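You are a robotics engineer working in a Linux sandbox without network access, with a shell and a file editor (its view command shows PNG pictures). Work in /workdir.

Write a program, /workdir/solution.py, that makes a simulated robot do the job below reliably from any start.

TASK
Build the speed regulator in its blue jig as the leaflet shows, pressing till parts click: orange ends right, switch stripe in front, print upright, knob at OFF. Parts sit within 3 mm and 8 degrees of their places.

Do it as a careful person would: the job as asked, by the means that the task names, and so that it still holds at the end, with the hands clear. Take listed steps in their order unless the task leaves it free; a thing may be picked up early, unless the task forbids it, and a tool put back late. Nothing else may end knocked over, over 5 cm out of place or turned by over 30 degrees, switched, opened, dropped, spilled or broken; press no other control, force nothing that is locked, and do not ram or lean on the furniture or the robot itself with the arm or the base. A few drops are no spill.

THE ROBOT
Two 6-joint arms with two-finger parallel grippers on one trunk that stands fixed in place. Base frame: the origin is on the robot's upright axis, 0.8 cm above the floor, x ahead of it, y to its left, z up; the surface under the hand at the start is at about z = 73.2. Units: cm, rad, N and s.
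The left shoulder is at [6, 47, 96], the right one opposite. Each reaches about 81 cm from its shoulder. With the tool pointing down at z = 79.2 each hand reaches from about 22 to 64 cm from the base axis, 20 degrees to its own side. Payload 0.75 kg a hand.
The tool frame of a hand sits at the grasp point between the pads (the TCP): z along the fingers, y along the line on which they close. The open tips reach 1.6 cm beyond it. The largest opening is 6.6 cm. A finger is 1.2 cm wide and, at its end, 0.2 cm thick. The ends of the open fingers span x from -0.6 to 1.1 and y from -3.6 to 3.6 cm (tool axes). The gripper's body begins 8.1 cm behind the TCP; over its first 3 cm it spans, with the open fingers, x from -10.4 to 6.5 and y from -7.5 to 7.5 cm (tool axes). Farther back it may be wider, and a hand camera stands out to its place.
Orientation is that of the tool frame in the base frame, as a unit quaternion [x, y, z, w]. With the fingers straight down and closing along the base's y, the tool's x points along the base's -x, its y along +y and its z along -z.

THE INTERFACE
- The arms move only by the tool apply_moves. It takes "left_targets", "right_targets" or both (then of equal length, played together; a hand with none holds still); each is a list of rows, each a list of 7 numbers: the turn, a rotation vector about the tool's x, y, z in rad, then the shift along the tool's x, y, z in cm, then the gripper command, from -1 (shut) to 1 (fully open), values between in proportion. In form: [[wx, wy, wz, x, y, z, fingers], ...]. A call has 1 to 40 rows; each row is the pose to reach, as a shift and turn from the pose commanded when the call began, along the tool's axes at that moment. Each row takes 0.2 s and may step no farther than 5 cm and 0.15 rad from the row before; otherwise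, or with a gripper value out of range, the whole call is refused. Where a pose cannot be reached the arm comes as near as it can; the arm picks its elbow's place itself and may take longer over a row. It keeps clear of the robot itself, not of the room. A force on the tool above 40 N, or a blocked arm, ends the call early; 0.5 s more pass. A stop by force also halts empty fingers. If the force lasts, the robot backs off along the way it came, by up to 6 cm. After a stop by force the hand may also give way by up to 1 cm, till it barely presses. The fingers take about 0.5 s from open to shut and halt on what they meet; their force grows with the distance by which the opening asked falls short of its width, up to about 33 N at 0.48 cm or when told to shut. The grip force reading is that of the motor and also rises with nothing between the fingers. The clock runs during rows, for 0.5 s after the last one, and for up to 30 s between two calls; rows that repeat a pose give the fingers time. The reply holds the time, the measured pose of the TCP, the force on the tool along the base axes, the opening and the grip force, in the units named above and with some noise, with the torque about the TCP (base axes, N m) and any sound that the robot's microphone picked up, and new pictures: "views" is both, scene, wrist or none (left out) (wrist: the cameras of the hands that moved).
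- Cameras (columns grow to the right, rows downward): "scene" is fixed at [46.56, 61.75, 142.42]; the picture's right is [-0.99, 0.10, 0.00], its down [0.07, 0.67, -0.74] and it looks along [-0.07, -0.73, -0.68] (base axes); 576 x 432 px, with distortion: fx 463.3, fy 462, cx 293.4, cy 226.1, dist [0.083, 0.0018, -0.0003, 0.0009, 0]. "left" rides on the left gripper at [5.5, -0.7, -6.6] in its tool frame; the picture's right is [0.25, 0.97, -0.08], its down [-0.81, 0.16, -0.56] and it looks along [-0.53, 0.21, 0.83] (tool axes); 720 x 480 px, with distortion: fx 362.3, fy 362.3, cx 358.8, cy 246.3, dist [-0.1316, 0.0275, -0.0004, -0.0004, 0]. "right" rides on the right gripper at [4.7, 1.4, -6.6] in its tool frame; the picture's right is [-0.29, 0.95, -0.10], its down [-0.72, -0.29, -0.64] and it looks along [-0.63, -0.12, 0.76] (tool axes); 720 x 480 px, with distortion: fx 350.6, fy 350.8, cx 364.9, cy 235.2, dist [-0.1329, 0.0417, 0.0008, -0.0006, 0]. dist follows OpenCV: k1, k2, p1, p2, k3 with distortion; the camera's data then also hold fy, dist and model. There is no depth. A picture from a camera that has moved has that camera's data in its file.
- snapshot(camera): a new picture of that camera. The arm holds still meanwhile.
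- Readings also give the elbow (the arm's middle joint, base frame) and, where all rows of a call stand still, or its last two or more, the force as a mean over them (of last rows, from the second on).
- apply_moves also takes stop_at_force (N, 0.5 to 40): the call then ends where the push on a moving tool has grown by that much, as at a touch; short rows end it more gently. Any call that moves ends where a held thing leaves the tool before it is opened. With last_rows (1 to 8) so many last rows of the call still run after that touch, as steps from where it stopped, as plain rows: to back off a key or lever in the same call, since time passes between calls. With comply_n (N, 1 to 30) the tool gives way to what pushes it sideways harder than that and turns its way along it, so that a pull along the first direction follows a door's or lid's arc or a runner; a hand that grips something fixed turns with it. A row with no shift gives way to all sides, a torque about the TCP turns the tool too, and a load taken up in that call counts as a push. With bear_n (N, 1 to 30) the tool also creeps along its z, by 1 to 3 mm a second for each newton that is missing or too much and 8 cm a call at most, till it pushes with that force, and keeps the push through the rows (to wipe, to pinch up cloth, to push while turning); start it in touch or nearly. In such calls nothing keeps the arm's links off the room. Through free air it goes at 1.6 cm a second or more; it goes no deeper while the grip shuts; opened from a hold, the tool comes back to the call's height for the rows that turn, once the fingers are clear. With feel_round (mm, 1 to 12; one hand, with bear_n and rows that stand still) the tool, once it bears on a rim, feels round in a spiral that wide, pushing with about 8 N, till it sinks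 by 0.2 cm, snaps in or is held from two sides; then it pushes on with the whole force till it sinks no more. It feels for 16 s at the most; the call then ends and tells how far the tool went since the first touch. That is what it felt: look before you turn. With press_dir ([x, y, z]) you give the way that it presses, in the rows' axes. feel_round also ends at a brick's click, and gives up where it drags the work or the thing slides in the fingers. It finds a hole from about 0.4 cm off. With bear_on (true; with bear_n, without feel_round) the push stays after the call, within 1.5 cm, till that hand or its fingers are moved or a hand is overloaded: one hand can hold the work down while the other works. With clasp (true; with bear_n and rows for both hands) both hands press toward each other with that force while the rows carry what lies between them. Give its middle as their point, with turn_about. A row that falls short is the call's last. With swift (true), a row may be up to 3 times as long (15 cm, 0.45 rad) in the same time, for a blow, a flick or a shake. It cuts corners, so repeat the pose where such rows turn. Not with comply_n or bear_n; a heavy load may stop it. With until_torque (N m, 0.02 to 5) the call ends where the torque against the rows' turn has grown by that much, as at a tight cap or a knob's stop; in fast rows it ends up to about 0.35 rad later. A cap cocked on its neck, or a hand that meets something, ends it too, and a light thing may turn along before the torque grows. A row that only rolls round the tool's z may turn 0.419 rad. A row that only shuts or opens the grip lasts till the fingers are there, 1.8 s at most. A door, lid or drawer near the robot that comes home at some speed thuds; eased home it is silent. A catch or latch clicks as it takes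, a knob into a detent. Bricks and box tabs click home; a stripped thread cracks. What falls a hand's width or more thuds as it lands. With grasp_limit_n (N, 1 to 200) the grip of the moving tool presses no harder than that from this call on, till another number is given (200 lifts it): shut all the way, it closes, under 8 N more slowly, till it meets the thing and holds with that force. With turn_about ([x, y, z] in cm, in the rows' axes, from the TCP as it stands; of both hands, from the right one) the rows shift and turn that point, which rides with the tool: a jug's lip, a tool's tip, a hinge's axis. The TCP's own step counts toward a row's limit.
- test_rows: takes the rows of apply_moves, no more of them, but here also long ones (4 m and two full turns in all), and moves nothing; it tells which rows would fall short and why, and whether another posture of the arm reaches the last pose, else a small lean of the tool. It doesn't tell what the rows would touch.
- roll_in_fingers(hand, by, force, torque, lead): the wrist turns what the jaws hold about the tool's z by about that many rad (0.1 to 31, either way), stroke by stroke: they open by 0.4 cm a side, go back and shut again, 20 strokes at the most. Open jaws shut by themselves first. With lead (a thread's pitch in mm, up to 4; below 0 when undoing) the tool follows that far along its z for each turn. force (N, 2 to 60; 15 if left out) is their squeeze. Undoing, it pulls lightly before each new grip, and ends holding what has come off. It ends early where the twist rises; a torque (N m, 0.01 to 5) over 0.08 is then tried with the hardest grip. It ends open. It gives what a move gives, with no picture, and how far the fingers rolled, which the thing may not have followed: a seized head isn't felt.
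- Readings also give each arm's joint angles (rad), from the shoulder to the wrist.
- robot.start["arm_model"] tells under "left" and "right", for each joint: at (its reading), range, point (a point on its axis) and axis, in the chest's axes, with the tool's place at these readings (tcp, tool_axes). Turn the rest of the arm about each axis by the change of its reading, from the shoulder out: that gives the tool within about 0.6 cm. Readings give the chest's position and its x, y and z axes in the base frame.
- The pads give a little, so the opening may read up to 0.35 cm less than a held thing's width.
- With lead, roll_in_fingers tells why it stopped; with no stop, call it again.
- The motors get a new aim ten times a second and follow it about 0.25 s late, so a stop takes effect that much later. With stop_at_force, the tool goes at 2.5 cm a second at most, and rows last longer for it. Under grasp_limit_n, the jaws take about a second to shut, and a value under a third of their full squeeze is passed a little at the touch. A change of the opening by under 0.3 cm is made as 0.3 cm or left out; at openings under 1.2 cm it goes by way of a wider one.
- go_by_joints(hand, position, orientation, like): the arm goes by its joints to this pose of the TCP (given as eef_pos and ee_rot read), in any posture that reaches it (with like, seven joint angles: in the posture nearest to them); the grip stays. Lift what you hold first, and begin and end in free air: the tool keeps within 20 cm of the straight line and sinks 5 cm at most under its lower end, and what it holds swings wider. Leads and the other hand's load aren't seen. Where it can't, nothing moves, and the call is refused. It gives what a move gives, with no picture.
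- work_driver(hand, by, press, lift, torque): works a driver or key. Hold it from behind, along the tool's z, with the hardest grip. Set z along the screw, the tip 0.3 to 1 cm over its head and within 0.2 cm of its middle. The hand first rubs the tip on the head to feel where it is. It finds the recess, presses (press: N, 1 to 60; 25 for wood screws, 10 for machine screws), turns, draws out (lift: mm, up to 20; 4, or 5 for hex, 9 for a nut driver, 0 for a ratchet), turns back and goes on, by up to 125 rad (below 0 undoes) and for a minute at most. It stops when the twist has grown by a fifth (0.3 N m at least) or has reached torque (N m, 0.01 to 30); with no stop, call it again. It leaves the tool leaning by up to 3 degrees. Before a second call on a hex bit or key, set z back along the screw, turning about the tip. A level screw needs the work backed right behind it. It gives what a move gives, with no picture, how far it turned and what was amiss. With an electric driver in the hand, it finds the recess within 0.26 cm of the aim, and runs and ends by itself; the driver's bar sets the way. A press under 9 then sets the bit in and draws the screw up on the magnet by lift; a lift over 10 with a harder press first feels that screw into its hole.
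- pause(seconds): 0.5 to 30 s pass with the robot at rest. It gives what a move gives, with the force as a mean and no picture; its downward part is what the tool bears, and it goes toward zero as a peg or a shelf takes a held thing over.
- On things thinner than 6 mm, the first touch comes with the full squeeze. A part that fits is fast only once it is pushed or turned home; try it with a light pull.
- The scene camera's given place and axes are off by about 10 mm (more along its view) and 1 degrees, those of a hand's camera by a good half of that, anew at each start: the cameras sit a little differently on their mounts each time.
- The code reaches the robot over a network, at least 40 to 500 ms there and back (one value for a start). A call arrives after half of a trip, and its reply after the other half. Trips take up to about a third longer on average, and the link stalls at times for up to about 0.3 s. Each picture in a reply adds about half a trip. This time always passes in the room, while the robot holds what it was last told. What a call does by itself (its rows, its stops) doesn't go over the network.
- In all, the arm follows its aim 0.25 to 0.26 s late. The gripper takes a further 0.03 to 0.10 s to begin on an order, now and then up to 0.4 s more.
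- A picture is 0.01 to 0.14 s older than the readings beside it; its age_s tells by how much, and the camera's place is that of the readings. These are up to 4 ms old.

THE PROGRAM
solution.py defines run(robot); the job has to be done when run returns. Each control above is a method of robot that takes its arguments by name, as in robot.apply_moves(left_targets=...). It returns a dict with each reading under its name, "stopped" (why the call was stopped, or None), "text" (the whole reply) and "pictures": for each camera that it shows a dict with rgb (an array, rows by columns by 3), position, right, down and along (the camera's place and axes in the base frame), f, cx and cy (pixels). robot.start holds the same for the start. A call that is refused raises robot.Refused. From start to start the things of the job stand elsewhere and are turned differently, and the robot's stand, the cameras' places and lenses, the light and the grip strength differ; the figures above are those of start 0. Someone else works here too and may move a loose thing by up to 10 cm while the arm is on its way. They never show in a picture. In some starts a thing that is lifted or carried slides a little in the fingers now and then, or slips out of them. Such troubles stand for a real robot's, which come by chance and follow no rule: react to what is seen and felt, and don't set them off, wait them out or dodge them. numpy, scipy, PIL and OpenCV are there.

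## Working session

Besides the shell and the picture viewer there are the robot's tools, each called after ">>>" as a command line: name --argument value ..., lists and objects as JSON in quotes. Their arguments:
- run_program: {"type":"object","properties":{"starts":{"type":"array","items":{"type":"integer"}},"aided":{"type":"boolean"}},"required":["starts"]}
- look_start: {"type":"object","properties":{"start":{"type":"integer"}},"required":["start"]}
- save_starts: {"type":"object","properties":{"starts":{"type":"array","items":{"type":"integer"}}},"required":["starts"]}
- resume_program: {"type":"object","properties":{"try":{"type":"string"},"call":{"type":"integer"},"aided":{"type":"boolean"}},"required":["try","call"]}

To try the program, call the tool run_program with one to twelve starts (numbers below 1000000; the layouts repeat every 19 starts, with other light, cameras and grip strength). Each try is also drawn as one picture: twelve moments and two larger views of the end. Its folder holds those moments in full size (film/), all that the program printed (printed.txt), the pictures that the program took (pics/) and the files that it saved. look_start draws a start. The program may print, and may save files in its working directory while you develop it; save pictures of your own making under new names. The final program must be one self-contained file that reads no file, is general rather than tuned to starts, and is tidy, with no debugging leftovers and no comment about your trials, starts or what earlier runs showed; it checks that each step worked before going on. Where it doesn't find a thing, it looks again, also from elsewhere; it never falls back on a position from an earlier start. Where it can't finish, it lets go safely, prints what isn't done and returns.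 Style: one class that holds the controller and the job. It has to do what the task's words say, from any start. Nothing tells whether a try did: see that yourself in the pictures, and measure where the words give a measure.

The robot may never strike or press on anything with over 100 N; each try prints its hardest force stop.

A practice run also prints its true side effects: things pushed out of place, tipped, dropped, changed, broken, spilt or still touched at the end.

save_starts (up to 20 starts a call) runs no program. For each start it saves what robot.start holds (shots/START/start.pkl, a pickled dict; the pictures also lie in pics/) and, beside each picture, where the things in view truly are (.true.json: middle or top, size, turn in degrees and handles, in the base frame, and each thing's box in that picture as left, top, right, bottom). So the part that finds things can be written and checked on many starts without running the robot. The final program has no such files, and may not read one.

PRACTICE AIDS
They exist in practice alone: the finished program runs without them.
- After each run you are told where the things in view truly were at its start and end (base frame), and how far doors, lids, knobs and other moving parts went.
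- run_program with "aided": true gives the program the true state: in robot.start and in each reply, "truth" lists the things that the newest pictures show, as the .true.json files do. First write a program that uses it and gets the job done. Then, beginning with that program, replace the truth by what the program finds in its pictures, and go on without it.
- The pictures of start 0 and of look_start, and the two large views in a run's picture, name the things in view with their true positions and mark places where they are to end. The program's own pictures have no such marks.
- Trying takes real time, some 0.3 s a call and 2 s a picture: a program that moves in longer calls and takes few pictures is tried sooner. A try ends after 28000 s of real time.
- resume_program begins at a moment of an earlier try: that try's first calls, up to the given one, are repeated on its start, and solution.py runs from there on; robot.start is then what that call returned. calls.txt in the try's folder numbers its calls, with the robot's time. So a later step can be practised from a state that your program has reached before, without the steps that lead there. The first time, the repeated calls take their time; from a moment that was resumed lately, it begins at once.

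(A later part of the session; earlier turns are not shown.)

```bash
cd /workdir && cat src/o_move.py src/p_see.py
```

```text
    # ------------------------------------------------------------ moving

    def send(self, arm, aims, opening=None):
        """Plays joint aims as rows; False if the robot ended the move early."""
        arm.opening = arm.opening if opening is None else min(opening, OPEN)
        for first in range(0, len(aims), 40):
            batch = aims[first:first + 40]
            origin = inv(forward(arm.geo, arm.aim)[0])
            rows = [[*map(float, to_six(origin @ forward(arm.geo, q)[0])), float(2 * arm.opening / OPEN - 1)]
                    for q in batch]
            reply = self.robot.apply_moves(**{arm.name + "_targets": rows})
            arm.q, arm.aim = read_joints(arm.geo, reply, arm.name), batch[-1]
            arm.width, arm.force = reply[arm.name + "_grip_width"], np.array(reply[arm.name + "_force"])
            self.clicks += any(word in str(reply.get("heard")) for word in ("snap", "click"))
            if reply["stopped"] or "out of reach" in reply["text"]:
                arm.aim = arm.q.copy()
                return False
        return True

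    def follow(self, arm, path, opening=None, trust=1.0):
        """Goes along joint angles, aiming ahead of each joint by as much as it trails.

        Where the arm ends tells anew what it has been told; trust is how much that counts."""
        aims, turned = [arm.aim], arm.q
        for q in path:
            moved = np.abs(q - turned) > 0.001
            arm.way, turned = np.where(moved, np.sign(q - turned), arm.way), np.where(moved, q, turned)
            aims += joint_steps(arm.geo, aims[-1], q + trailing(arm.geo, q, arm.way))
        done = self.send(arm, aims[1:] + aims[-1:], opening)
        if done:
            arm.aim = arm.aim + trust * (arm.q + trailing(arm.geo, arm.q, arm.way) - arm.aim)
        return done

    def line(self, arm, start, goal, step=3.0):
        """Joint angles that take the tool straight from the joint angles start to the pose goal."""
        end = self.joints_for(arm, goal)
        a, b = forward(arm.geo, start)[0][:3, 3], forward(arm.geo, end)[0][:3, 3]
        count = int(max(norm(b - a) / step, np.abs(end - start).max() / 0.11)) + 1
        path = []
        for t in np.arange(1, count) / count:
            q = start + t * (end - start)
            T = forward(arm.geo, q)[0]
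            T[:3, 3] = a + t * (b - a)
            straight = backward(arm.geo, T)
            path.append(straight if joint_room(arm.geo, straight) > 0 and np.abs(straight - q).max() < 1 else q)
        return path + [end]

    def obstacles(self, but=None):
        things = [(t.form, self.where(t)) for t in self.things.values() if t is not but and t.frame]
        return things + self.racks + self.leaflets()

    def leaflets(self):
        if self.leaflet is None:
            return []
        x, y, heading = self.leaflet
        return [(LEAFLET, slide(x, y, self.level()) @ spin(z=heading))]

    def clearance(self, arm, poses, opening, but=None, load=None):
        """For each tool pose, the room that is left round the hand and the load's points."""
        points, room = hand_points(opening, arm.mount[:3, 3])
        if load is not None:
            points, room = np.vstack([points, load]), np.append(room, np.zeros(len(load)))
        return (distances(carry_all(poses, points), self.obstacles(but), self.level()) - room).min(-1)

    def load_points(self, arm):
        """Points over the box of what the hand holds, in the tool frame."""
        if not arm.held:
            return np.zeros((0, 3))
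        low, high = arm.held.form.corners.min(0), arm.held.form.corners.max(0)
        ticks = [np.linspace(a, b, int(b - a) + 2) for a, b in zip(low, high)]
        return carry(arm.held.in_hand, list(itertools.product(*ticks)))

    def travel(self, arm, goal, opening=None):
        """Goes up, over whatever is in the way and down to goal, with the other hand out of the way."""
        for other in self.arms:
            if other is not arm:
                self.park(other)
        arm.parked = False
        return self.cross(arm, goal, opening)

    def cross(self, arm, goal, opening):
        here, load = self.tool(arm), self.load_points(arm)
        lowest = [carry(T, [TIP, *load])[:, 2].min() - self.level() for T in (here, goal)]
        routes = []
        for inward, height in itertools.product((0, 6, 12), (5, 6.5, 8, 11, 15)):
            up, over = (slide(z=max(height - low, 0)) @ T for low, T in zip(lowest, (here, goal)))
            stops = [slide(x=-inward) @ T for T in (up, over) if inward and T[0, 3] > 45] + [over]
            rise = self.line(arm, arm.q, up, 1.5)
            across = rise[-1:]
            for T in stops:
                across += self.line(arm, across[-1], T, 2.5)
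            dense = np.linspace(across[:-1], across[1:], 3, endpoint=False).reshape(-1, 6)
            poses = np.array([self.tool_chain(arm, q, 0)[0] for q in dense])
            room = self.clearance(arm, poses, arm.width if arm.held else OPEN, arm.held, load).min()
            routes.append((room, rise + across + self.line(arm, across[-1], goal, 1.5)))
            if room > 1.4:
                break
        return self.follow(arm, max(routes, key=lambda route: route[0])[1], opening)

    def station(self, arm, x, y, height, lean=0.0, heading=0.0):
        """A tool pose over the arm's own side of the bench."""
        side = np.sign(arm.geo.shoulder[1])
        return slide(x, side * y, self.level() + height) @ spin(z=side * heading) @ spin(y=np.pi - lean)

    def park(self, arm):
        if not arm.parked:
            arm.parked = self.cross(arm, self.station(arm, 30, 42, 24), OPEN)

    def descend(self, arm, goal, point, tolerance, opening=None):
        """Comes down to goal, every joint from one side, till the tool's point is within tolerance sideways.

        False if something is in the way."""
        end, top = self.joints_for(arm, goal), self.joints_for(arm, slide(z=1.2) @ goal)
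        top = end - np.sign(end - top) * np.maximum(np.abs(end - top), RUN_UP)
        for attempt in range(8):
            if not self.follow(arm, [top, top, *np.linspace(top, end, 5)], opening, max(1 / (attempt + 1), 0.35)):
                return False
            miss = carry(self.tool(arm), point) - carry(goal, point)
            if attempt and miss[2] > 0.4:
                return False
            if norm(miss * (1, 1, 0.25)) < tolerance * (1 + attempt / 6) and miss[2] < 0.4:
                break
        return True

    def rise(self, arm, height):
        return self.follow(arm, self.line(arm, arm.q, slide(z=height) @ self.tool(arm), 0.6))

    def nudge(self, arm, shift, step=0.25):
        """Carries the aim on by a short shift (base axes); against a stop the arm presses only lightly."""
        change = self.joints_for(arm, slide(*shift) @ self.tool(arm)) - arm.q
        count = int(norm(np.array(shift)) / step) + 1
        return self.send(arm, [arm.aim + change * min(k / count, 1) for k in range(1, count + 2)])

    def grip(self, arm, opening):
        return self.send(arm, [arm.aim] * 4, opening)

    def lead_for(self, arm, point, force):
        """How far beyond the joints their aims must lie for the tool's point to press with a force (base axes)."""
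        T, _, motions = self.tool_chain(arm, arm.q, 0)
        joints = motions[:, 6:12].T
        return (np.cross(joints[:, :3], carry(T, point)) + joints[:, 3:]) @ force / 100 / STIFFNESS

    def press(self, arm, point, most):
        """Presses straight down, ever harder, till something clicks or the force reads most; True at a click."""
        clicks, lead, force = self.clicks, self.lead_for(arm, point, -UP), 0.0
        while self.clicks == clicks and norm(arm.force) < most and force < 1.6 * most:
            more = np.clip((most - norm(arm.force)) / 2, 3, 7)
            force += more
            if not self.send(arm, [arm.aim + lead * more * share for share in (0.5, 1, 1)]):
                break
        return self.clicks > clicks

    def relax(self, arm):
        """Takes the push off, leaving the arm where it is."""
        arm.way = np.zeros(6)
        self.send(arm, list(np.linspace(arm.aim, arm.q + trailing(arm.geo, arm.q, arm.way), 4)))

    # ------------------------------------------------------------ seeing

    def picture(self, arm):
        view = as_view(self.robot.snapshot(camera=arm.name)["pictures"][arm.name])
        q = backward(arm.geo, view.given @ inv(arm.told_mount))
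        view.shot = Record(arm=arm, q=q, torques=weight_torques(*forward(arm.geo, q)),
                           at=self.unknowns([0.0015] * 3 + [0.025] * 3))
        view.fingers, view.paper = fingers(arm.width), paper_map(view)
        return self.refresh(view)

    def refresh(self, view):
        """Brings a view's camera up to date with the map."""
        view.camera = self.camera_chain(view.shot)[0]
        view.up = view.camera[2, :3]
        view.blinds = [(view.fingers, inv(view.shot.arm.mount))]
        view.blinds += [(form, inv(view.camera) @ W) for form, W in self.leaflets()]
        return view

    def bodies(self, view, but):
        """The known things that may show in a view, as (shape, pose in its camera)."""
        shown = []
        for thing in self.things.values():
            if thing is not but and thing.state != "lost":
                T = inv(view.camera) @ self.where(thing)
                if T[2, 3] > 1 and (np.abs(T[:2, 3]) - 2 * thing.radius < 0.6 * T[2, 3] * view.size / view.f).all():
                    shown.append((thing.form, T))
        return shown

    def track(self, view, thing):
        """Measures a thing where the map expects it: True if it is there, False if not, None if hidden."""
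        T, at, motions = self.seen_from(self.refresh(view).shot, thing.frame)
        if T[2, 3] < 3:
            return None
        known = self.bodies(view, thing)
        others = [*view.blinds, *known]
        line = outline(view, thing.form, T, others, most=150)
        if len(line.points) * line.spacing < (50 if thing.small else 150):
            return None
        spread = 4 * motions @ self.covariance[np.ix_(at, at)] @ motions.T + np.linalg.inv(certainty(0.01, 0.06))
        sway = edge_errors(view, line, T, 0)[1]
        reach = min(1.5 * np.sqrt(np.einsum("ni,ij,nj->n", sway, spread, sway).max()), 70)
        starts = [T] + ([S for _, S in shifts(view, thing.form, T, reach, others)] if reach > 6 else [])
        reaches = (14, 8, 5, 3, 2) if reach > 20 and not thing.small else (5, 3, 2, 2)
        fit = max((refine(view, thing.form, S, np.linalg.inv(spread), others, reaches, T) for S in starts),
                  key=lambda fit: fit.score * np.sqrt(fit.length))
        fit.agreement, fit.shown = agreement(view, thing.form, fit.T, known)
        thing.fit = fit
        if ((fit.score > 0.35 and fit.score * fit.agreement > 0.15 and fit.shown > 0.25)
                or (fit.score > (0.7 if thing.state == "loose" else 0.5) and fit.length > 200)):
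            self.note(view.shot, thing, fit)
            if reach > 8:
                self.solve(2, 0.5)
            return True
        return False if fit.shown > 0.5 and fit.agreement < 0.3 else None

    def track_load(self, view):
        """Measures how the held part sits in the fingers; False if that is no longer known exactly.

        The picture tells little about a small part, so it is taken to sit as it was gripped till it moves."""
        arm, part = view.shot.arm, view.shot.arm.held
        if part.small and part.gripped:
            part.in_hand = part.gripped.in_hand
        T, to_pad = inv(arm.mount) @ part.in_hand, inv(part.in_hand) @ PAD
        if part.small and part.gripped and unmoved(view, part.gripped.view, part.form, T):
            return True
        rolling = np.diag([0, 0, 0.01 * (part.turns > 4), 0, 0, 0])
        steady, sliding = (np.linalg.inv(adjoint(to_pad) @ np.diag(np.square(sigma)) @ adjoint(to_pad).T + rolling)
                           for sigma in ((0.01, 0.015, 0.01, 0.05, 0.02, 0.04), (0.03, 0.2, 0.03, 0.25, 0.04, 0.3)))
        others = [*view.blinds, *self.bodies(view, part)]
        if part.small and not part.gripped:
            fit, priors = refine(view, part.form, T, steady, others, (4, 3, 2, 2)), [steady]
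        else:
            turned = [T @ to_pad @ spin(y=angle) @ inv(to_pad) for angle in np.arange(-0.36, 0.4, 0.12)]
            starts = sorted((s for S in turned for s in shifts(view, part.form, S, 30, others, 1)), key=lambda s: -s[0])
            fits = [refine(view, part.form, S, sliding, others, (5, 3, 2, 2), T) for _, S in [(0, T), *starts[:2]]]
            fit, priors = max(fits, key=lambda fit: fit.score * np.sqrt(fit.length)), [steady, sliding]
        part.fit = fit
        if fit.score < 0.25:
            return False
        root, bias = evidence(fit, part.radius)
        errors = root @ to_six(inv(T) @ fit.T) - bias
        for prior in priors:
            change = np.linalg.solve(root.T @ root + prior, root.T @ errors)
            if errors @ (errors - root @ change) < 20:
                break
        part.in_hand = part.in_hand @ to_pose(change)
        return not (part.small and part.gripped)

    def lay(self, thing, W):
        """Enters a thing in the map as lying near the pose W."""
        if thing is self.jig:
            thing.frame = self.frame(self.table, slide(*W[:2, 3]) @ spin(z=yaw_of(W)), (0, 0, 1, 10, 10, 0))
            thing.state = "fitted"
        else:
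            thing.frame, thing.state = self.frame(None, W, (0.15,) * 3 + (3,) * 3), "loose"

    def ground(self, part):
        """Ties a part that stands flat on the table or on a rack to that level."""
        W, frame = self.where(part), part.frame
        for height in (0,) if part.small else (0, RACK_HEIGHT):
            if not frame.parent and abs(W[2, 3] - self.level() - height) < 0.4 and tilt_of(W) < 0.2 / part.radius:
                frame.parent, frame.nominal = self.table, slide(*W[:2, 3], height) @ spin(z=yaw_of(W))
                self.x[frame.at], self.sigma[frame.at] = 0, (0.002, 0.002, 0.2, 3, 3, 0.06 if height else 0.01)
                self.solve()

    def settle(self):
        """Enters the fitted parts anew at their seats, where each has a little play."""
        for part in self.things.values():
            if part.state == "fitted" and part is not self.jig:
                base = self.things[part.base]
                part.frame = self.frame(base.frame, self.nearest_seat(part), (0.002, 0.002, 0.012, 0.04, 0.04, 0.02))

    def find(self, thing, views):
        """Looks for a thing all over these views and enters it in the map."""
        fits = [fit for view in views
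                for fit in search(self.refresh(view), thing, self.level(), self.bodies(view, thing))]
        best = max(fits, key=lambda fit: fit.merit, default=None)
        if not best or best.merit < LEAST_MERIT[thing.name]:
            return False
        self.lay(thing, best.W)
        self.note(best.view.shot, thing, best)
        self.solve(3, 0.5)
        self.read_markings(best.view, thing, best.T)
        for view in sorted(views, key=lambda v: norm(v.camera[:3, 3] - best.view.camera[:3, 3]))[1:]:
            self.track(view, thing)
        self.solve()
        self.ground(thing)
        return True

    def read_markings(self, view, thing, T):
        """Turns a thing in the map the way that its markings show; False if they don't tell."""
        if thing.either_way or thing.name == "board":
            return True
        turns = [spin(z=2 * np.pi * k / thing.turns) for k in range(thing.turns)]
        turn, margin = best_turn(view, thing.form, T, turns, self.bodies(view, thing))
        if margin > 0.2 and turn is not turns[0]:
            fit = refine(view, thing.form, T @ turn, certainty(0.05, 0.3), view.blinds, (3, 2, 2))
            self.lay(thing, self.where(thing) @ turn)
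            self.note(view.shot, thing, fit)
            self.solve()
        thing.margin = margin
        return margin > 0.2

    def sweep(self, arms, interest):
        """Takes a picture from where most of the interest (one weight for each place of FIELD) is in sight."""
        choices = []
        for arm in arms:
            lens = as_view(self.robot.start["pictures"][arm.name])
            blinds = [(fingers(OPEN - 0.6), inv(arm.mount) @ slide(z=0.4))]
            stations = itertools.product((30, 38, 46, 54), (6, 16, 26, 36), [23], (-0.15, 0.1), (-0.5, 0, 0.5))
            poses = np.array([self.station(arm, *station) for station in stations])
            free = (joint_room(arm.geo, self.joints_for(arm, poses)) > 0.05) & (self.clearance(arm, poses, OPEN) > 2)
            here = self.tool(arm)
            for T in poses[free]:
                points = carry(inv(T @ arm.mount), FIELD + self.level() * UP)
                rays = rays_to(points)
                sight = in_picture(lens, rays, 25) & (norm(rays) < 1.5) & (cast(rays, blinds)[0] < 0)
                sight = sight * np.clip((56 - norm(points)) / 20, 0, 0.85)
                choices.append((interest @ sight * (1 - norm(T[:3, 3] - here[:3, 3]) / 200), arm, T, sight))
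        _, arm, T, sight = max(choices, key=lambda choice: choice[0])
        interest *= 1 - sight
        self.travel(arm, T, OPEN)
        return self.picture(arm)

    def survey(self):
        """Looks over the bench with both hands: for the fingers, the leaflet, the jig and the parts."""
        views = []
        for arm in self.arms:
            outward = FIELD[:, 1] * np.sign(arm.geo.shoulder[1])
            interest = np.interp(outward, (-20, -5, 35, 48), (0, 1, 1, 0.2))
            own = [self.sweep([arm], interest) for _ in range(5)]
            arm.mount = inv(max((find_fingers(v, arm.width, arm.told_mount) for v in own), key=lambda f: f.score).T)
            views += own
        self.leaflet = find_leaflet([self.refresh(v) for v in views], self.level(), (70, 0, -np.pi / 2), (16, 40, 0.7))[0]
        for name in LEAST_MERIT:
            self.find(self.things[name], views)
        self.leaflet = find_leaflet([self.refresh(v) for v in views], self.level(), self.leaflet, (6, 10, 0.2))[0]
        for part in self.things["backplate"], self.things["board"]:
            if part.frame and self.where(part)[2, 3] > self.level() + RACK_HEIGHT / 2:
                self.racks.append((RACK, self.where(part)))

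    def hunt(self, thing):
        """Looks for a lost thing, first round the place where it was last, then all over the bench."""
        interest = 0.02 + np.exp(-np.square(norm(FIELD[:, :2] - thing.last_seen) / 11))
        for _ in range(16):
            if self.find(thing, [self.sweep(self.arms, interest)]):
                return
        raise RuntimeError(f"the {thing.name} is nowhere to be seen")

    def lose(self, thing):
        thing.last_seen = self.where(thing)[:2, 3]
        thing.frame, thing.state = None, "lost"

    def look(self, arm, part):
        """Measures the work in the jig and a part in a new picture; tells what came of the part."""
        view = self.picture(arm)
        found = part.state == "held" and self.track_load(view)
        for thing in self.things.values():
            if thing.state == "fitted" and (not thing.small or thing.name == part.base):
                self.track(view, thing)
        if part.state == "loose":
            found = self.track(view, part)
        self.solve()
        return view, found
```

```bash
cd /workdir && cat src/q_plan.py src/r_job.py src/z_run.py; cat dev/rec.py dev/dbg.py dev/ed.py
```

```text
    # ------------------------------------------------------------ choosing hand, hold and way

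    def strain(self, arm, poses, beyond=0.0):
        """How awkward tool poses are for an arm; infinite where it can't take them and rise from them."""
        q, risen = self.joints_for(arm, poses), self.joints_for(arm, slide(z=7) @ poses)
        room = np.minimum(joint_room(arm.geo, q + beyond), joint_room(arm.geo, risen))
        lean = np.arccos(np.clip(-poses[..., 2, 2], -1, 1))
        sight = poses[..., 2, :3] @ unit(TIP - arm.mount[:3, 3])
        cost = ((lean / 0.45) ** 2 + 0.4 / np.minimum(sight, -0.2) ** 2 + 0.01 / (np.abs(room) + 0.01)
                + 0.1 * np.abs(q[..., 5]) + 0.2 * q[..., 3] ** 2)
        return np.where((room > 0) & clear_of_stand(poses), cost, np.inf)

    def effort(self, arm, part, W, options, gaps, beyond=0.0, taking=False):
        """The strain of each hold on a part at W, raised where the fingers, parted by gaps, are cramped."""
        poses = W @ np.array([hold.before if taking else hold.T for hold in options])
        widths = np.array([hold.width for hold in options])
        cost = self.strain(arm, poses, beyond) + [hold.cost for hold in options]
        for width in set(widths[cost < np.inf]):
            some = (widths == width) & (cost < np.inf)
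            room = np.min([self.clearance(arm, poses[some], min(width + gap, OPEN), part) for gap in gaps], 0)
            cost[some] += np.where(room > 0.02, 0.1 / np.clip(room, 0.02, 0.5), np.inf)
        return cost

    def seats(self, part):
        """A part's poses, when fitted, in the frame of the thing that it goes on."""
        return [part.seat, part.seat @ spin(z=np.pi)] if part.either_way else [part.seat]

    def nearest_seat(self, part):
        lies = inv(self.where(self.things[part.base])) @ self.where(part)
        return max(self.seats(part), key=lambda seat: seat[:3, 0] @ lies[:3, 0])

    def off_seat(self, part):
        """How far a part is from its seat: turn and shift."""
        return to_six(inv(self.where(self.things[part.base]) @ self.nearest_seat(part)) @ self.where(part))

    def pushes(self, part):
        """The best way for each arm to press on a part with its fingertips, the better one first."""
        options, found, W = [], [], self.where(self.things[part.base]) @ part.seat @ slide(z=0.15)
        for heading, lean in itertools.product(np.arange(24) * np.pi / 12, np.radians(np.arange(-40, 41, 5))):
            T = spin(z=heading) @ spin(y=np.pi + lean)
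            point = TIP - (np.clip(5 * T[2, 0], -0.45, 0.45), 0, 0)
            options.append(Record(T=slide(z=part.push) @ T @ slide(*-point), point=point, width=part.straddle, cost=0))
        for arm in self.arms:
            cost = self.effort(arm, part, W, options, [0], 1.8 * PRESS_REACH)
            if cost.min() < np.inf:
                found.append(Record(cost=cost.min(), arm=arm, hold=options[cost.argmin()]))
        return sorted(found, key=lambda push: push.cost)

    def free_places(self, part):
        """Poses on the bare table where a part can be put down and taken again, and how cramped each is."""
        places = np.array(list(itertools.product(np.arange(27 + part.radius, 56, 2.5), np.arange(-30, 31, 2.5),
                                                 [self.level()])))
        around = np.array([(r * np.cos(a), r * np.sin(a), 0.3) for a in np.arange(0, 6.2, 0.4)
                           for r in (part.radius / 2, part.radius + 1)])
        room = distances(places[:, None] + around, self.obstacles(part), -np.inf).min(1)
        headings = np.arange(12) * np.pi / 6
        stops = [slide(*place) @ spin(z=heading) for place in places[room > 1] for heading in headings]
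        return np.array(stops), np.repeat(0.5 / room[room > 1], len(headings))

    def spare_place(self, arm, W):
        """A handy place to stand the held part, near the pose W but not at it."""
        part = arm.held
        stops, cramp = self.free_places(part)
        away = norm(stops[:, :2, 3] - W[:2, 3])
        cost = self.strain(arm, stops @ inv(part.in_hand)) + cramp + away / 20 + 5 * (away < 5)
        best = stops[np.argsort(cost)[:40]]
        room = self.clearance(arm, best @ inv(part.in_hand), min(part.width + TAKING_GAP, OPEN), part)
        return best[np.argmax(np.minimum(room, 0.05))]

    def plan(self, part):
        """The best next move of a loose part: straight to its seat, or to a place for a new hold."""
        W, base = levelled(self.where(part)), self.where(self.things[part.base])
        first, later = holds(part, W), holds(part, np.eye(4))
        stops, cramp = self.free_places(part)
        onward, plans, taking = np.full(len(stops), 30.0), [], {}
        for arm in self.arms:
            taking[arm.name] = self.effort(arm, part, W, first, [TAKING_GAP], taking=True)
            for seat in self.seats(part):
                cost = 0.6 * taking[arm.name] + self.effort(arm, part, base @ seat, first, (0, LEAVING_GAP), PRESS_REACH)
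                plans.append(Record(cost=cost.min(), arm=arm, hold=first[cost.argmin()], seat=seat, stop=None))
                fitting = self.effort(arm, part, base @ seat, later, (0, LEAVING_GAP), PRESS_REACH)
                for k in np.argsort(fitting)[:6]:
                    onward = np.minimum(onward, fitting[k] + 0.6 * self.strain(arm, stops @ later[k].T))
        for arm in self.arms:
            for k in np.argsort(taking[arm.name])[:min(np.isfinite(taking[arm.name]).sum(), 60)]:
                cost = (0.6 * (taking[arm.name][k] + self.strain(arm, stops @ first[k].T))
                        + onward + cramp + 1.5)
                plans.append(Record(cost=cost.min(), arm=arm, hold=first[k], seat=None, stop=stops[cost.argmin()]))
        for plan in sorted(plans, key=lambda plan: plan.cost):
            if plan.cost < np.inf and (plan.stop is None
                                       or self.effort(plan.arm, part, plan.stop, [plan.hold], [TAKING_GAP]) < np.inf):
                return plan
        raise RuntimeError(f"no hand can get at the {part.name}")


    # ------------------------------------------------------------ the job

    def inspect(self, arm, part):
        """Measures a loose part from above it; True if it lies as the map had it."""
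        before = self.where(part)
        view, found = self.look(arm, part)
        if not found:
            self.lose(part)
            self.find(part, [view])
            return False
        self.read_markings(view, part, part.fit.T)
        self.ground(part)
        change = to_six(inv(before) @ self.where(part))
        return norm(change[:3]) < 0.15 and norm(change[3:]) < 1

    def take(self, part, plan):
        """Picks a part up; False if it is not where it was or does not come along."""
        arm, hold = plan.arm, plan.hold

        def above(rise):
            return slide(z=rise) @ levelled(self.where(part)) @ hold.before

        if not (self.travel(arm, above(3) @ slide(z=-5), OPEN) and self.inspect(arm, part)):
            return False
        self.follow(arm, self.line(arm, arm.q, above(2.3), 1.0), hold.width + TAKING_GAP + 1)
        if not self.inspect(arm, part):
            return False
        if not self.descend(arm, above(0.4), TIP, 0.13, hold.width + TAKING_GAP):
            self.rise(arm, 3)
            return False
        self.nudge(arm, (0, 0, carry(above(0), TIP)[2] - carry(self.tool(arm), TIP)[2]))
        miss = to_six(inv(above(0) @ PAD) @ self.tool(arm) @ PAD) * (0, 1, 0, 1, 0, 1)
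        self.grip(arm, 0)
        if not -0.4 < arm.width - hold.width < 0.2:
            self.grip(arm, hold.width + TAKING_GAP)
            self.rise(arm, 3)
            return False
        part.in_hand, part.width, part.gripped = PAD @ inv(hold.T @ PAD @ to_pose(miss)), hold.width, None
        part.frame, part.state, part.holder, arm.held = None, "held", arm, part
        view = self.picture(arm)
        self.track_load(view)
        part.gripped = Record(view=view, in_hand=part.in_hand)
        self.rise(arm, 1.5)
        return self.holding(arm)

    def holding(self, arm):
        """Whether a part is still between the fingers; if it has slipped out, it counts as lost."""
        if arm.held and arm.width < arm.held.width - 0.4:
            self.lose(arm.held)
            arm.held = None
        return bool(arm.held)

    def bring(self, arm, seat, entry):
        """Brings the held part to just above where it meets the guides of a seat on its base.

        False if it slides or slips on the way, or if something is in the way."""
        part = arm.held

        def target():
            return self.where(self.things[part.base]) @ seat

        def above(rise):
            return slide(z=entry + rise) @ target() @ inv(part.in_hand)

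        if norm(self.off_seat(part)[3:]) > 3 and not self.travel(arm, above(1.8)):
            return False
        tolerance = 0.055 if part.small else 0.07
        for attempt in range(6):
            if not (self.holding(arm) and self.look(arm, part)[1]):
                return False
            miss = to_six(inv(target()) @ self.where(part))
            if attempt and norm(miss[3:5]) < tolerance * (1.2 + attempt / 3) and norm(miss[:3]) < 0.04:
                return True
            if not self.descend(arm, above(0.35), part.in_hand[:3, 3], tolerance):
                break
        return False

    def let_go(self, arm, gap):
        """Opens the fingers and draws them up off the part, which is then taken to lie where it was held."""
        part, W = arm.held, self.where(arm.held)
        self.relax(arm)
        self.grip(arm, part.width + gap)
        arm.held = None
        part.frame, part.state = self.frame(None, W, (0.04,) * 3 + (0.12,) * 3), "loose"
        self.rise(arm, part.height + 0.5)

    def put_down(self, arm, stop):
        """Stands the held part on the table, at stop if that works, else at another free place."""
        part = arm.held
        for attempt in range(3):
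            arrived = self.travel(arm, slide(z=2) @ stop @ inv(part.in_hand))
            if not self.holding(arm):
                return
            self.look(arm, part)
            if arrived and self.descend(arm, slide(z=0.5) @ stop @ inv(part.in_hand), TIP, 0.4):
                self.nudge(arm, (0, 0, stop[2, 3] - self.where(part)[2, 3] - 0.3))
                if self.where(part)[2, 3] < stop[2, 3] + 0.45:
                    break
            stop = self.spare_place(arm, stop)
        if self.holding(arm):
            self.let_go(arm, TAKING_GAP)

    def fit(self, arm, seat):
        """Lowers the held part into its seat, feeling about if it stands on a rim, and presses it home."""
        part, clicks = arm.held, self.clicks
        for x, y in (0, 0), (0, 0), (0, 0.12), (0, -0.12), (0.12, 0), (-0.12, 0):
            if not self.bring(arm, slide(x, y) @ seat, part.entry):
                break
            self.nudge(arm, (0, 0, -self.off_seat(part)[5] - 0.2))
            part.clicked = self.clicks > clicks or self.press(arm, PAD[:3, 3], 15)
            if not self.holding(arm):
                return
            if part.clicked or self.off_seat(part)[5] < SUNK:
                part.clicked = part.clicked or (part.clicks and self.press(arm, PAD[:3, 3], 31))
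                self.let_go(arm, LEAVING_GAP)
                return self.check(arm, part)
            self.relax(arm)
            self.rise(arm, 1.5)
        if self.holding(arm):
            self.put_down(arm, self.spare_place(arm, self.where(part)))

    def check(self, arm, part):
        """Looks where a part is that the fingers have just left."""
        self.follow(arm, self.line(arm, arm.q, self.tool(arm) @ slide(z=-3)), OPEN)
        if self.look(arm, part)[1] is False and not part.clicked:
            self.lose(part)

    def press_home(self, part):
        """Presses a part that sits in its place with the fingertips till it clicks."""
        push = self.pushes(part)[0]
        arm, base = push.arm, self.things[part.base]

        def above(rise):
            return slide(z=rise) @ self.where(base) @ part.seat @ push.hold.T

        self.travel(arm, above(part.height - part.push + 2), OPEN)
        self.look(arm, part)
        self.grip(arm, part.straddle)
        clicks = self.clicks
        if self.descend(arm, above(0.7), push.hold.point, 0.08):
            self.nudge(arm, (0, 0, -0.8))
            part.clicked = self.clicks > clicks or self.press(arm, push.hold.point, 38)
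            self.relax(arm)
        self.rise(arm, part.height - part.push + 1)
        self.check(arm, part)

    def in_place(self, part):
        off = self.off_seat(part)
        return norm(off[:3]) < 0.12 and norm(off[3:5]) < 0.25 and off[5] < SUNK

    def assemble(self, part):
        presses = 0
        for _ in range(14):
            if part.state == "lost":
                self.hunt(part)
            if not self.in_place(part):
                plan = self.plan(part)
                if self.take(part, plan):
                    self.fit(plan.arm, plan.seat) if plan.stop is None else self.put_down(plan.arm, plan.stop)
            elif part.clicks and not part.clicked and presses < 2:
                presses += 1
                self.press_home(part)
            else:
                part.state = "fitted"
                return self.settle()
        raise RuntimeError(f"the {part.name} does not go into its place")

    def build(self):
        if self.jig.state == "lost":
            self.survey()
        for part in self.things.values():
            if part.state != "fitted":
                self.assemble(part)
        for arm in self.arms:
            self.park(arm)


def run(robot):
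    RegulatorBuilder(robot).build()
# ---- dev: record replies
import pickle as _pk, time as _tm, traceback as _tb
np.set_printoptions(precision=3, suppress=True, linewidth=170)
class Recorder:
    def __init__(s, robot):
        s.r=robot; s.start=robot.start; s.Refused=robot.Refused; s.f=open('log.pkl','wb'); s.n=0; s.keep('start',{},robot.start); s.truth={}
    def keep(s,name,kw,rep):
        r=dict(rep); r['pictures']={h:dict(c,rgb=cv2.imencode('.png',c['rgb'])[1]) for h,c in rep.get('pictures',{}).items()}
        _pk.dump((name,kw,r),s.f); s.f.flush(); s.last=rep
    def __getattr__(s,name):
        def call(**kw):
            rep=getattr(s.r,name)(**kw); s.n+=1; s.keep(name,kw,rep)
            for t in rep.get('truth') or []: s.truth[t['name']]=t
            return rep
        return call
# ---- dev: tracing
import sys as _sys
def _f(v,n=2): return '['+' '.join(('%.*f'%(n,x)).replace('0.','.') if abs(x)<1 and n else '%.*f'%(n,x) for x in np.ravel(v))+']'
def _six(T): s=to_six(T) if np.ndim(T)==2 else T; return _f(np.degrees(s[:3]),1)+_f(s[3:])
class Traced(RegulatorBuilder):
    out=None; cur=None; hook=None; keeping=True; ramp=None
    def say(s,*a):
        if s.out is None: s.out=open('trace.txt','w')
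        print(s.robot.n,*a,file=s.out,flush=True)
    def rel(s,arm):
        p=arm.held or s.cur
        if p and s.things[p.base].frame:
            if arm.held: o=s.off_seat(p); return _six(o) if norm(o[3:5])<3 else 'z %.2f'%(s.where(p)[2,3]-s.level())
            t=carry(inv(s.where(s.things[p.base])@p.seat)@s.tool(arm),TIP)
            if norm(t[:2])<6: return 'tip'+_f(t)
        return 'tipz %.2f'%(carry(s.tool(arm),TIP)[2]-s.level())
    def send(s,arm,aims,opening=None):
        t0=carry(s.tool(arm),TIP); ok=super().send(arm,aims,opening); rep=s.robot.last
        extra={k:v for k,v in rep.items() if not k.startswith(('left','right','chest','time_s','stopped','text','truth','pictures','stops so far'))}
        if extra or rep['stopped']: s.say('   !!',rep['stopped'],extra,'w',arm.width)
        who=_sys._getframe(1).f_code.co_name
        if who=='press': s.ramp.append('%.0f/%.2f'%(norm(arm.force),carry(s.tool(arm),TIP)[2]-s.z0))
        elif who not in('follow','relax'): s.say('   ',who,s.rel(arm),_f(carry(s.tool(arm),TIP)-t0) if who=='nudge' else '','F',_f(arm.force,0),'w',arm.width)
        return ok
    def press(s,arm,*a):
        s.ramp=[]; s.z0=carry(s.tool(arm),TIP)[2]; r=super().press(arm,*a); s.say('  press',r,' '.join(s.ramp).replace('0.','.'),s.rel(arm),_f(arm.force,0)); return r
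    def track(s,view,thing):
        thing.fit=None; T0=s.seen_from(view.shot,thing.frame)[0]; r=super().track(view,thing); f=thing.fit
        if f and s.cur: s.say('  track' if thing is s.cur or not r or norm(to_six(inv(T0)@f.T)[3:5])>.12 else '  .track',thing.name[:6],r,'%.2f %.2f %.2f'%(f.score,f.agreement,f.shown),_six(inv(T0)@f.T))
        if s.hook: s.hook(view,thing,T0,r)
        return r
    def track_load(s,view):
        arm=view.shot.arm; p=arm.held; H=p.in_hand; p.fit=None; DRIFT[2]=0; r=super().track_load(view); T0=inv(arm.mount)@H
        s.say('  load' if r else '  SLID',*(('%.2f'%p.fit.score,_six(inv(T0)@p.fit.T),'->',_six(inv(H)@p.in_hand)) if p.fit else ()),_f(DRIFT,1) if DRIFT[2] else '')
        if not p.fit: p.fit=Record(T=T0,score=1)
        if s.hook: s.hook(view,p,T0,r)
        return r
    def read_markings(s,view,thing,T):
        fr=thing.frame; thing.margin=None; r=super().read_markings(view,thing,T)
        if thing.margin is not None and (thing.margin<.5 or fr is not thing.frame): s.say('  marks',thing.name,'%.2f'%thing.margin,'turned' if fr is not thing.frame else '')
        return r
    def find(s,thing,views,*a,**k):
        r=super().find(thing,views,*a,**k); s.say(' find' if s.cur or not r else ' .find',thing.name,r,(_six(slide(z=-s.level())@s.where(thing)),sum(x.frame is thing.frame for x in s.sightings)) if r else ''); return r
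    def survey(s):
        super().survey(); s.say('survey level %.2f'%s.level(),'jig',_six(s.where(s.jig)),'leaflet',_f(s.leaflet))
    def keep(s):
        for t in s.things.values(): t.gripped=None
        if s.keeping: _pk.dump({k:v for k,v in vars(s).items() if k not in('robot','out')},open('state_%d.pkl'%s.robot.n,'wb'))
    def plan(s,part,*a):
        s.keep(); s.cur=part; p=super().plan(part,*a); W=s.where(part); a=p.hold.T
        s.say('PLAN',part.name,_six(slide(z=-s.level())@W),p.arm.name,'cost %.1f w %.1f lean %.0f'%(p.cost,p.hold.width,np.degrees(np.arcsin((W@a)[2,0]))),'seat' if p.stop is None else 'stop '+_six(p.stop)); return p
    def press_home(s,part):
        s.keep(); s.cur=part; p=s.pushes(part)[0]; s.say('PUSH',part.name,p.arm.name,'lean %.0f'%np.degrees(np.arcsin(p.hold.T[2,0]))); return super().press_home(part)
    def holding(s,arm):
        p=arm.held; r=super().holding(arm)
        if p and not r: s.say('  DROPPED',p.name)
        return r
    def check(s,arm,part):
        r=super().check(arm,part); s.say(' CHECK',part.name,r,part.clicked,_six(s.off_seat(part)) if part.state!='lost' else 'lost'); return r
    def descend(s,arm,goal,point,*a,**k):
        n=s.robot.n; r=super().descend(arm,goal,point,*a,**k); s.say('  descend x%d'%(s.robot.n-n),'' if r else 'BLOCKED',_f(carry(s.tool(arm),point)-carry(goal,point))); return r
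RESUME=None
def run(robot):
    t=_tm.time(); R=Recorder(robot)
    if RESUME:
        b=Traced.__new__(Traced); vars(b).update(_pk.load(open(RESUME[0]+'/state_%d.pkl'%RESUME[1],'rb'))); b.robot=R; R.n=RESUME[1]; R.start=_pk.load(open(RESUME[0]+'/log.pkl','rb'))[2]
        R.start['pictures']={h:dict(c,rgb=cv2.imdecode(c['rgb'],1)) for h,c in R.start['pictures'].items()}
        for k in PARTS: vars(b.things[k.name]).update(vars(k))
    else: b=Traced(R)
    try: b.build()
    finally: print('real %.0f cpu %.0f clicks %d'%(_tm.time()-t,_tm.process_time(),b.clicks))
def sub(p,*pairs):
    p='/workdir/'+(p if '/' in p else 'src/'+p)+'.py'; s=open(p).read()
    for a,b in zip(pairs[::2],pairs[1::2]):
        assert s.count(a)==1,(p,a,s.count(a)); s=s.replace(a,b)
    open(p,'w').write(s)
def redef(p,name,new):
    """replaces the function or method of that name"""
    import re
    p='/workdir/'+(p if '/' in p else 'src/'+p)+'.py'; s=open(p).read()
    m=re.search(r'^( *)def %s\(.*\n(?:\n*\1 .*\n)*'%name,s,re.M); assert m,name
    end=m.end()
    if not new: end+=len(re.match(r'\n*',s[end:]).group())
    open(p,'w').write(s[:m.start()]+new.lstrip('\n')+s[end:])
```

```bash
cd /workdir && ls runs | tail -8; grep -v '\.track\|\.find' runs/021_start19/trace.txt | sed -n '60,200p' | cut -c1-170
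```

```text
018_start24
018_start27
019_start0
020_start0
021_start19
021_start26
021_start27
022_start27
121     nudge [.2 .4 -.2][-.07 .06 .06] [-.10 -.11 -.59] F [-3 3 6] w 1.88
122    !! None {'heard': 'snap'} w 1.88
122   press True 14/-.15 [.0 .6 .1][-.10 -.02 -.09] [2 -1 13]
124     grip [-.1 1.0 -.1][-.38 -.22 .67]  F [-5 4 1] w 2.89
127  CHECK yellow capacitor None True [-.0 .6 .0][-.08 -.01 -.09]
127 PLAN red capacitor [-.0 -.0 59.2][38.39 -13.12 .00] right cost 5.2 w 2.0 lean 4 stop [.0 .0 90.0][28.10 2.50 73.36]
130   track backpl True 0.73 0.62 0.46 [-.1 .0 -.0][-.10 .16 -.03]
130   track red ca True 0.80 0.82 1.00 [-.1 .0 .5][.08 .01 -.09]
132   track red ca True 0.79 0.84 1.00 [.1 -.1 .6][.09 -.02 -.14]
133   descend x1  [-.03 -.10 -.04]
134     nudge tipz 0.56 [-.02 .01 -.41] F [-0 0 2] w 3.38
135     grip tipz 0.54  F [2 1 8] w 1.88
136   load 0.67 [.1 -.7 .1][.01 .01 -.06] -> [.1 -.1 .0][-.01 .01 -.01] 
139   load [.0 .0 .9]
140   descend x1  [-.04 -.13 -.18]
141     nudge z 0.01 [.02 -.10 -.32] F [-0 -2 4] w 1.88
143     grip z 0.05  F [0 1 -1] w 3.38
144 PLAN red capacitor [-.3 .6 89.9][28.08 2.26 .01] left cost 2.9 w 2.0 lean 15 seat
147   track red ca True 0.98 0.87 1.00 [-1.2 .0 .5][-.09 -.01 .14]
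149   track red ca True 0.78 0.84 1.00 [-.8 .0 .4][-.05 -.03 -.07]
152   descend x3  [-.08 -.07 -.12]
153     nudge tipz 0.66 [-.04 .07 -.34] F [-1 3 1] w 3.38
154     grip tipz 0.67  F [0 -1 11] w 1.88
155   load 0.60 [.0 .4 -.2][-.01 .01 -.02] -> [.0 .1 -.0][-.01 .00 -.00] 
158   load [.0 .0 .9]
161   descend x3  [.02 .03 -.04]
162   load [.0 .0 .9]
163     nudge [.2 -.0 -.0][.09 .00 .04] [-.02 -.12 -.67] F [1 1 4] w 1.88
165    !! None {'heard': 'snap'} w 1.88
165   press True 10/-.00 12/-.08 [.1 -.0 -.1][.05 -.02 -.05] [-3 3 11]
167     grip [.1 -.0 .0][-.01 -.06 -.14]  F [5 -4 0] w 2.89
170   track red ca True 0.64 0.71 1.00 [-.4 .7 .4][-.07 -.03 .11]
170  CHECK red capacitor None True [.1 -.2 .2][-.01 -.03 -.03]
170 PLAN blue capacitor [-.0 -.0 115.5][46.24 -32.34 .00] right cost 7.0 w 1.1 lean 4 stop [.0 -.0 180.0][28.14 2.50 73.34]
173   track blue c True 0.67 0.78 1.00 [.3 -.2 -.9][.01 -.07 -.13]
175   track blue c True 0.76 0.80 1.00 [.4 -.5 -.4][-.03 -.08 -.17]
176   descend x1  [.05 .05 .02]
177     nudge tipz 1.05 [-.06 -.04 -.51] F [0 0 2] w 2.49
178     grip tipz 1.04  F [-0 -0 2] w 0.99
179   load 0.44 [-.1 -.1 -.1][.02 -.03 -.03] -> [-.0 -.1 -.1][.01 -.01 -.01] 
182   load [.0 .0 .9]
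183   descend x1  [.07 -.09 .01]
184     nudge z 0.01 [-.01 -.07 -.51] F [-0 -1 12] w 0.99
186     grip z 0.03  F [-0 -0 -0] w 2.49
187 PLAN blue capacitor [-.1 .3 -179.9][28.20 2.35 .01] left cost 4.6 w 2.0 lean 32 seat
190   track blue c True 0.77 0.80 1.00 [-.3 -.1 -.1][-.03 -.08 -.11]
192   track blue c True 0.70 0.73 1.00 [-.4 -.4 .1][.01 -.03 -.05]
193   descend x1  [.05 -.04 -.02]
194     nudge tipz 0.70 [.08 -.14 -.52] F [-0 -0 1] w 3.38
195     grip tipz 0.68  F [0 -0 1] w 1.88
196   load 0.61 [-.1 -.0 .0][.00 .01 -.01] -> [-.0 -.0 .0][.00 .00 -.00] 
199   load [.0 .0 1.0]
202   descend x3  [.02 .04 .08]
203   load [.0 .0 1.0]
204     nudge [.2 -.2 .0][.11 .08 .04] [.05 -.16 -.79] F [-2 3 2] w 1.88
208    !! None {'heard': 'snap'} w 1.88
208   press True 13/-.02 12/-.03 15/-.04 16/-.08 [.4 -.2 -.1][.10 .08 -.05] [-1 2 16]
210     grip [.3 -.0 -.0][.10 .06 .09]  F [-4 3 0] w 2.89
213   track blue c True 0.70 0.68 0.99 [.6 .7 .4][-.05 -.04 -.14]
213  CHECK blue capacitor None True [.8 -.4 -.1][.04 .04 -.07]
213 PLAN switch [-.0 -.0 -94.8][37.64 -20.77 -.01] right cost 5.7 w 2.0 lean 4 stop [.0 .0 -120.0][30.91 -2.50 73.35]
216   track backpl True 0.71 0.68 0.33 [-.6 .3 .4][-.10 .08 -.02]
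216   track switch True 0.64 0.44 1.00 [-.2 .2 -.4][.03 .01 .04]
218   track switch True 0.56 0.53 1.00 [-.1 .1 -.0][.04 -.02 -.01]
219   descend x1  [.01 .06 -.17]
220     nudge tipz 0.67 [.09 -.12 -.19] F [1 1 1] w 3.36
221     grip tipz 0.66  F [0 -1 3] w 1.88
222   load 0.50 [-.1 .9 -.1][-.00 -.00 -.04] -> [-.1 .4 -.1][.01 -.01 -.01] 
225   load [.0 .0 .8]
226   descend x1  [.28 .22 .35]
227     nudge z 0.02 [.04 .01 -.84] F [-1 -2 9] w 1.88
229     grip z 0.30  F [-2 -4 0] w 3.38
230 PLAN switch [1.2 .6 -120.1][31.24 -2.26 .02] left cost 3.3 w 2.0 lean 23 seat
233   track jig None 0.83 0.76 0.03 [.3 .1 -.1][.03 .00 -.01]
233   track switch True 0.54 0.50 1.00 [2.0 2.9 .5][-.25 .06 .07]
235   track switch True 0.46 0.48 1.00 [.4 -.1 .2][.01 -.04 -.04]
237   descend x2  [.08 .03 -.02]
238     nudge tipz 0.80 [-.02 -.12 -.38] F [-1 3 2] w 3.38
239     grip tipz 0.87  F [0 0 1] w 1.88
240   load 0.58 [.4 .2 .1][.01 -.00 -.02] -> [.1 .1 .0][.01 .00 .00] 
243   load [.0 .0 1.0]
251   descend x8  [-.20 .22 -.22]
252   load [.0 .0 .9]
254   descend x2  [-.04 .03 -.10]
255   load [.0 .0 .9]
256     nudge [-.5 .1 -.2][.02 -.11 .07] [-.07 -.04 -.58] F [-7 7 6] w 1.88
258    !! None {'heard': 'snap'} w 1.88
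258   press True 10/.00 10/-.11 [-.2 -.0 -.2][.06 -.01 -.04] [-5 3 9]
260     grip [-.3 .1 -.3][.01 -.09 -.06]  F [-0 -1 -2] w 2.89
263   track switch True 0.62 0.56 1.00 [2.1 -2.0 -1.4][.08 .06 -.13]
263  CHECK switch None True [1.4 -1.4 -.9][.10 .01 -.07]
263 PLAN cover [-1.8 -2.3 73.5][40.71 20.96 .15] left cost 2.9 w 5.6 lean 25 seat
265   track cover True 0.96 0.83 0.98 [1.7 .5 .1][-.01 .03 -.07]
267   track cover True 0.95 0.83 0.98 [1.7 .4 .1][-.00 .05 -.07]
269   descend x2  [-.02 .02 .11]
270     nudge tipz 0.95 [.01 -.05 -.47] F [-2 3 2] w 6.57
271     grip tipz 0.97  F [-2 3 3] w 5.47
272   load 0.94 [-.0 .2 .1][-.04 -.00 .03] -> [-.0 .2 .1][-.03 -.00 .01] 
275   load 0.90 [-.1 .1 .0][-.00 -.00 .02] -> [-.0 .1 .0][-.00 -.00 .00] 
281   descend x6  [.03 .04 .04]
282   load 0.92 [.0 -.1 -.0][.00 .00 .02] -> [.0 -.1 -.0][.00 -.00 .01] 
283     nudge [.4 -.3 .1][.05 .06 .20] [.03 -.09 -.74] F [1 -0 8] w 5.47
285   press False 12/-.02 16/-.06 [.1 -.5 -.1][.10 .07 .14] [-4 3 16]
287    !! None {'heard': 'snap'} w 5.47
287   press True 16/.01 22/-.09 [.1 -.1 -.0][.08 .02 .05] [-4 2 21]
289     grip [-.0 .1 .0][.08 .02 .08]  F [-1 0 -1] w 6.48
292   track cover True 0.95 0.94 0.96 [-.2 .1 .1][-.06 .03 .08]
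292  CHECK cover None True [-.2 -.1 .0][.04 .03 .11]
292 PLAN knob [-.0 .1 -76.3][48.05 -10.07 .00] right cost 3.4 w 2.8 lean 24 seat
295   track knob True 0.98 0.84 1.00 [-.5 .9 -1.8][-.05 -.08 -.06]
297   track knob True 0.85 0.85 1.00 [-.1 .2 -.3][-.01 -.02 -.08]
298   descend x1  [-.00 .01 -.06]
299     nudge tipz 0.56 [.09 -.09 -.34] F [-3 -2 1] w 4.18
300     grip tipz 0.63  F [-2 -1 1] w 2.68
301   load 0.82 [-.5 -.5 .0][.07 -.07 -.13] -> [-.3 -.4 -.0][.06 -.05 -.02] 
305   load [.0 .0 1.0]
312   descend x7  [.07 .00 -.07]
313   load [.0 .0 1.0]
314     nudge [.8 .9 .0][-.34 .36 1.14] [.31 .30 -.33] F [-1 -1 9] w 2.68
318    !! None {'heard': 'snap'} w 2.64
318   press True 8/-.93 10/-1.11 10/-1.22 12/-1.28 [.1 .2 .1][-.01 .13 -.14] [-0 2 12]
320     grip [.0 .3 .0][.02 .04 -.37]  F [5 6 -1] w 3.74
323   track knob True 0.99 0.91 1.00 [-.6 .8 -6.6][.01 -.10 .03]
323  CHECK knob None True [-.6 .8 -5.3][.01 .04 -.14]
```

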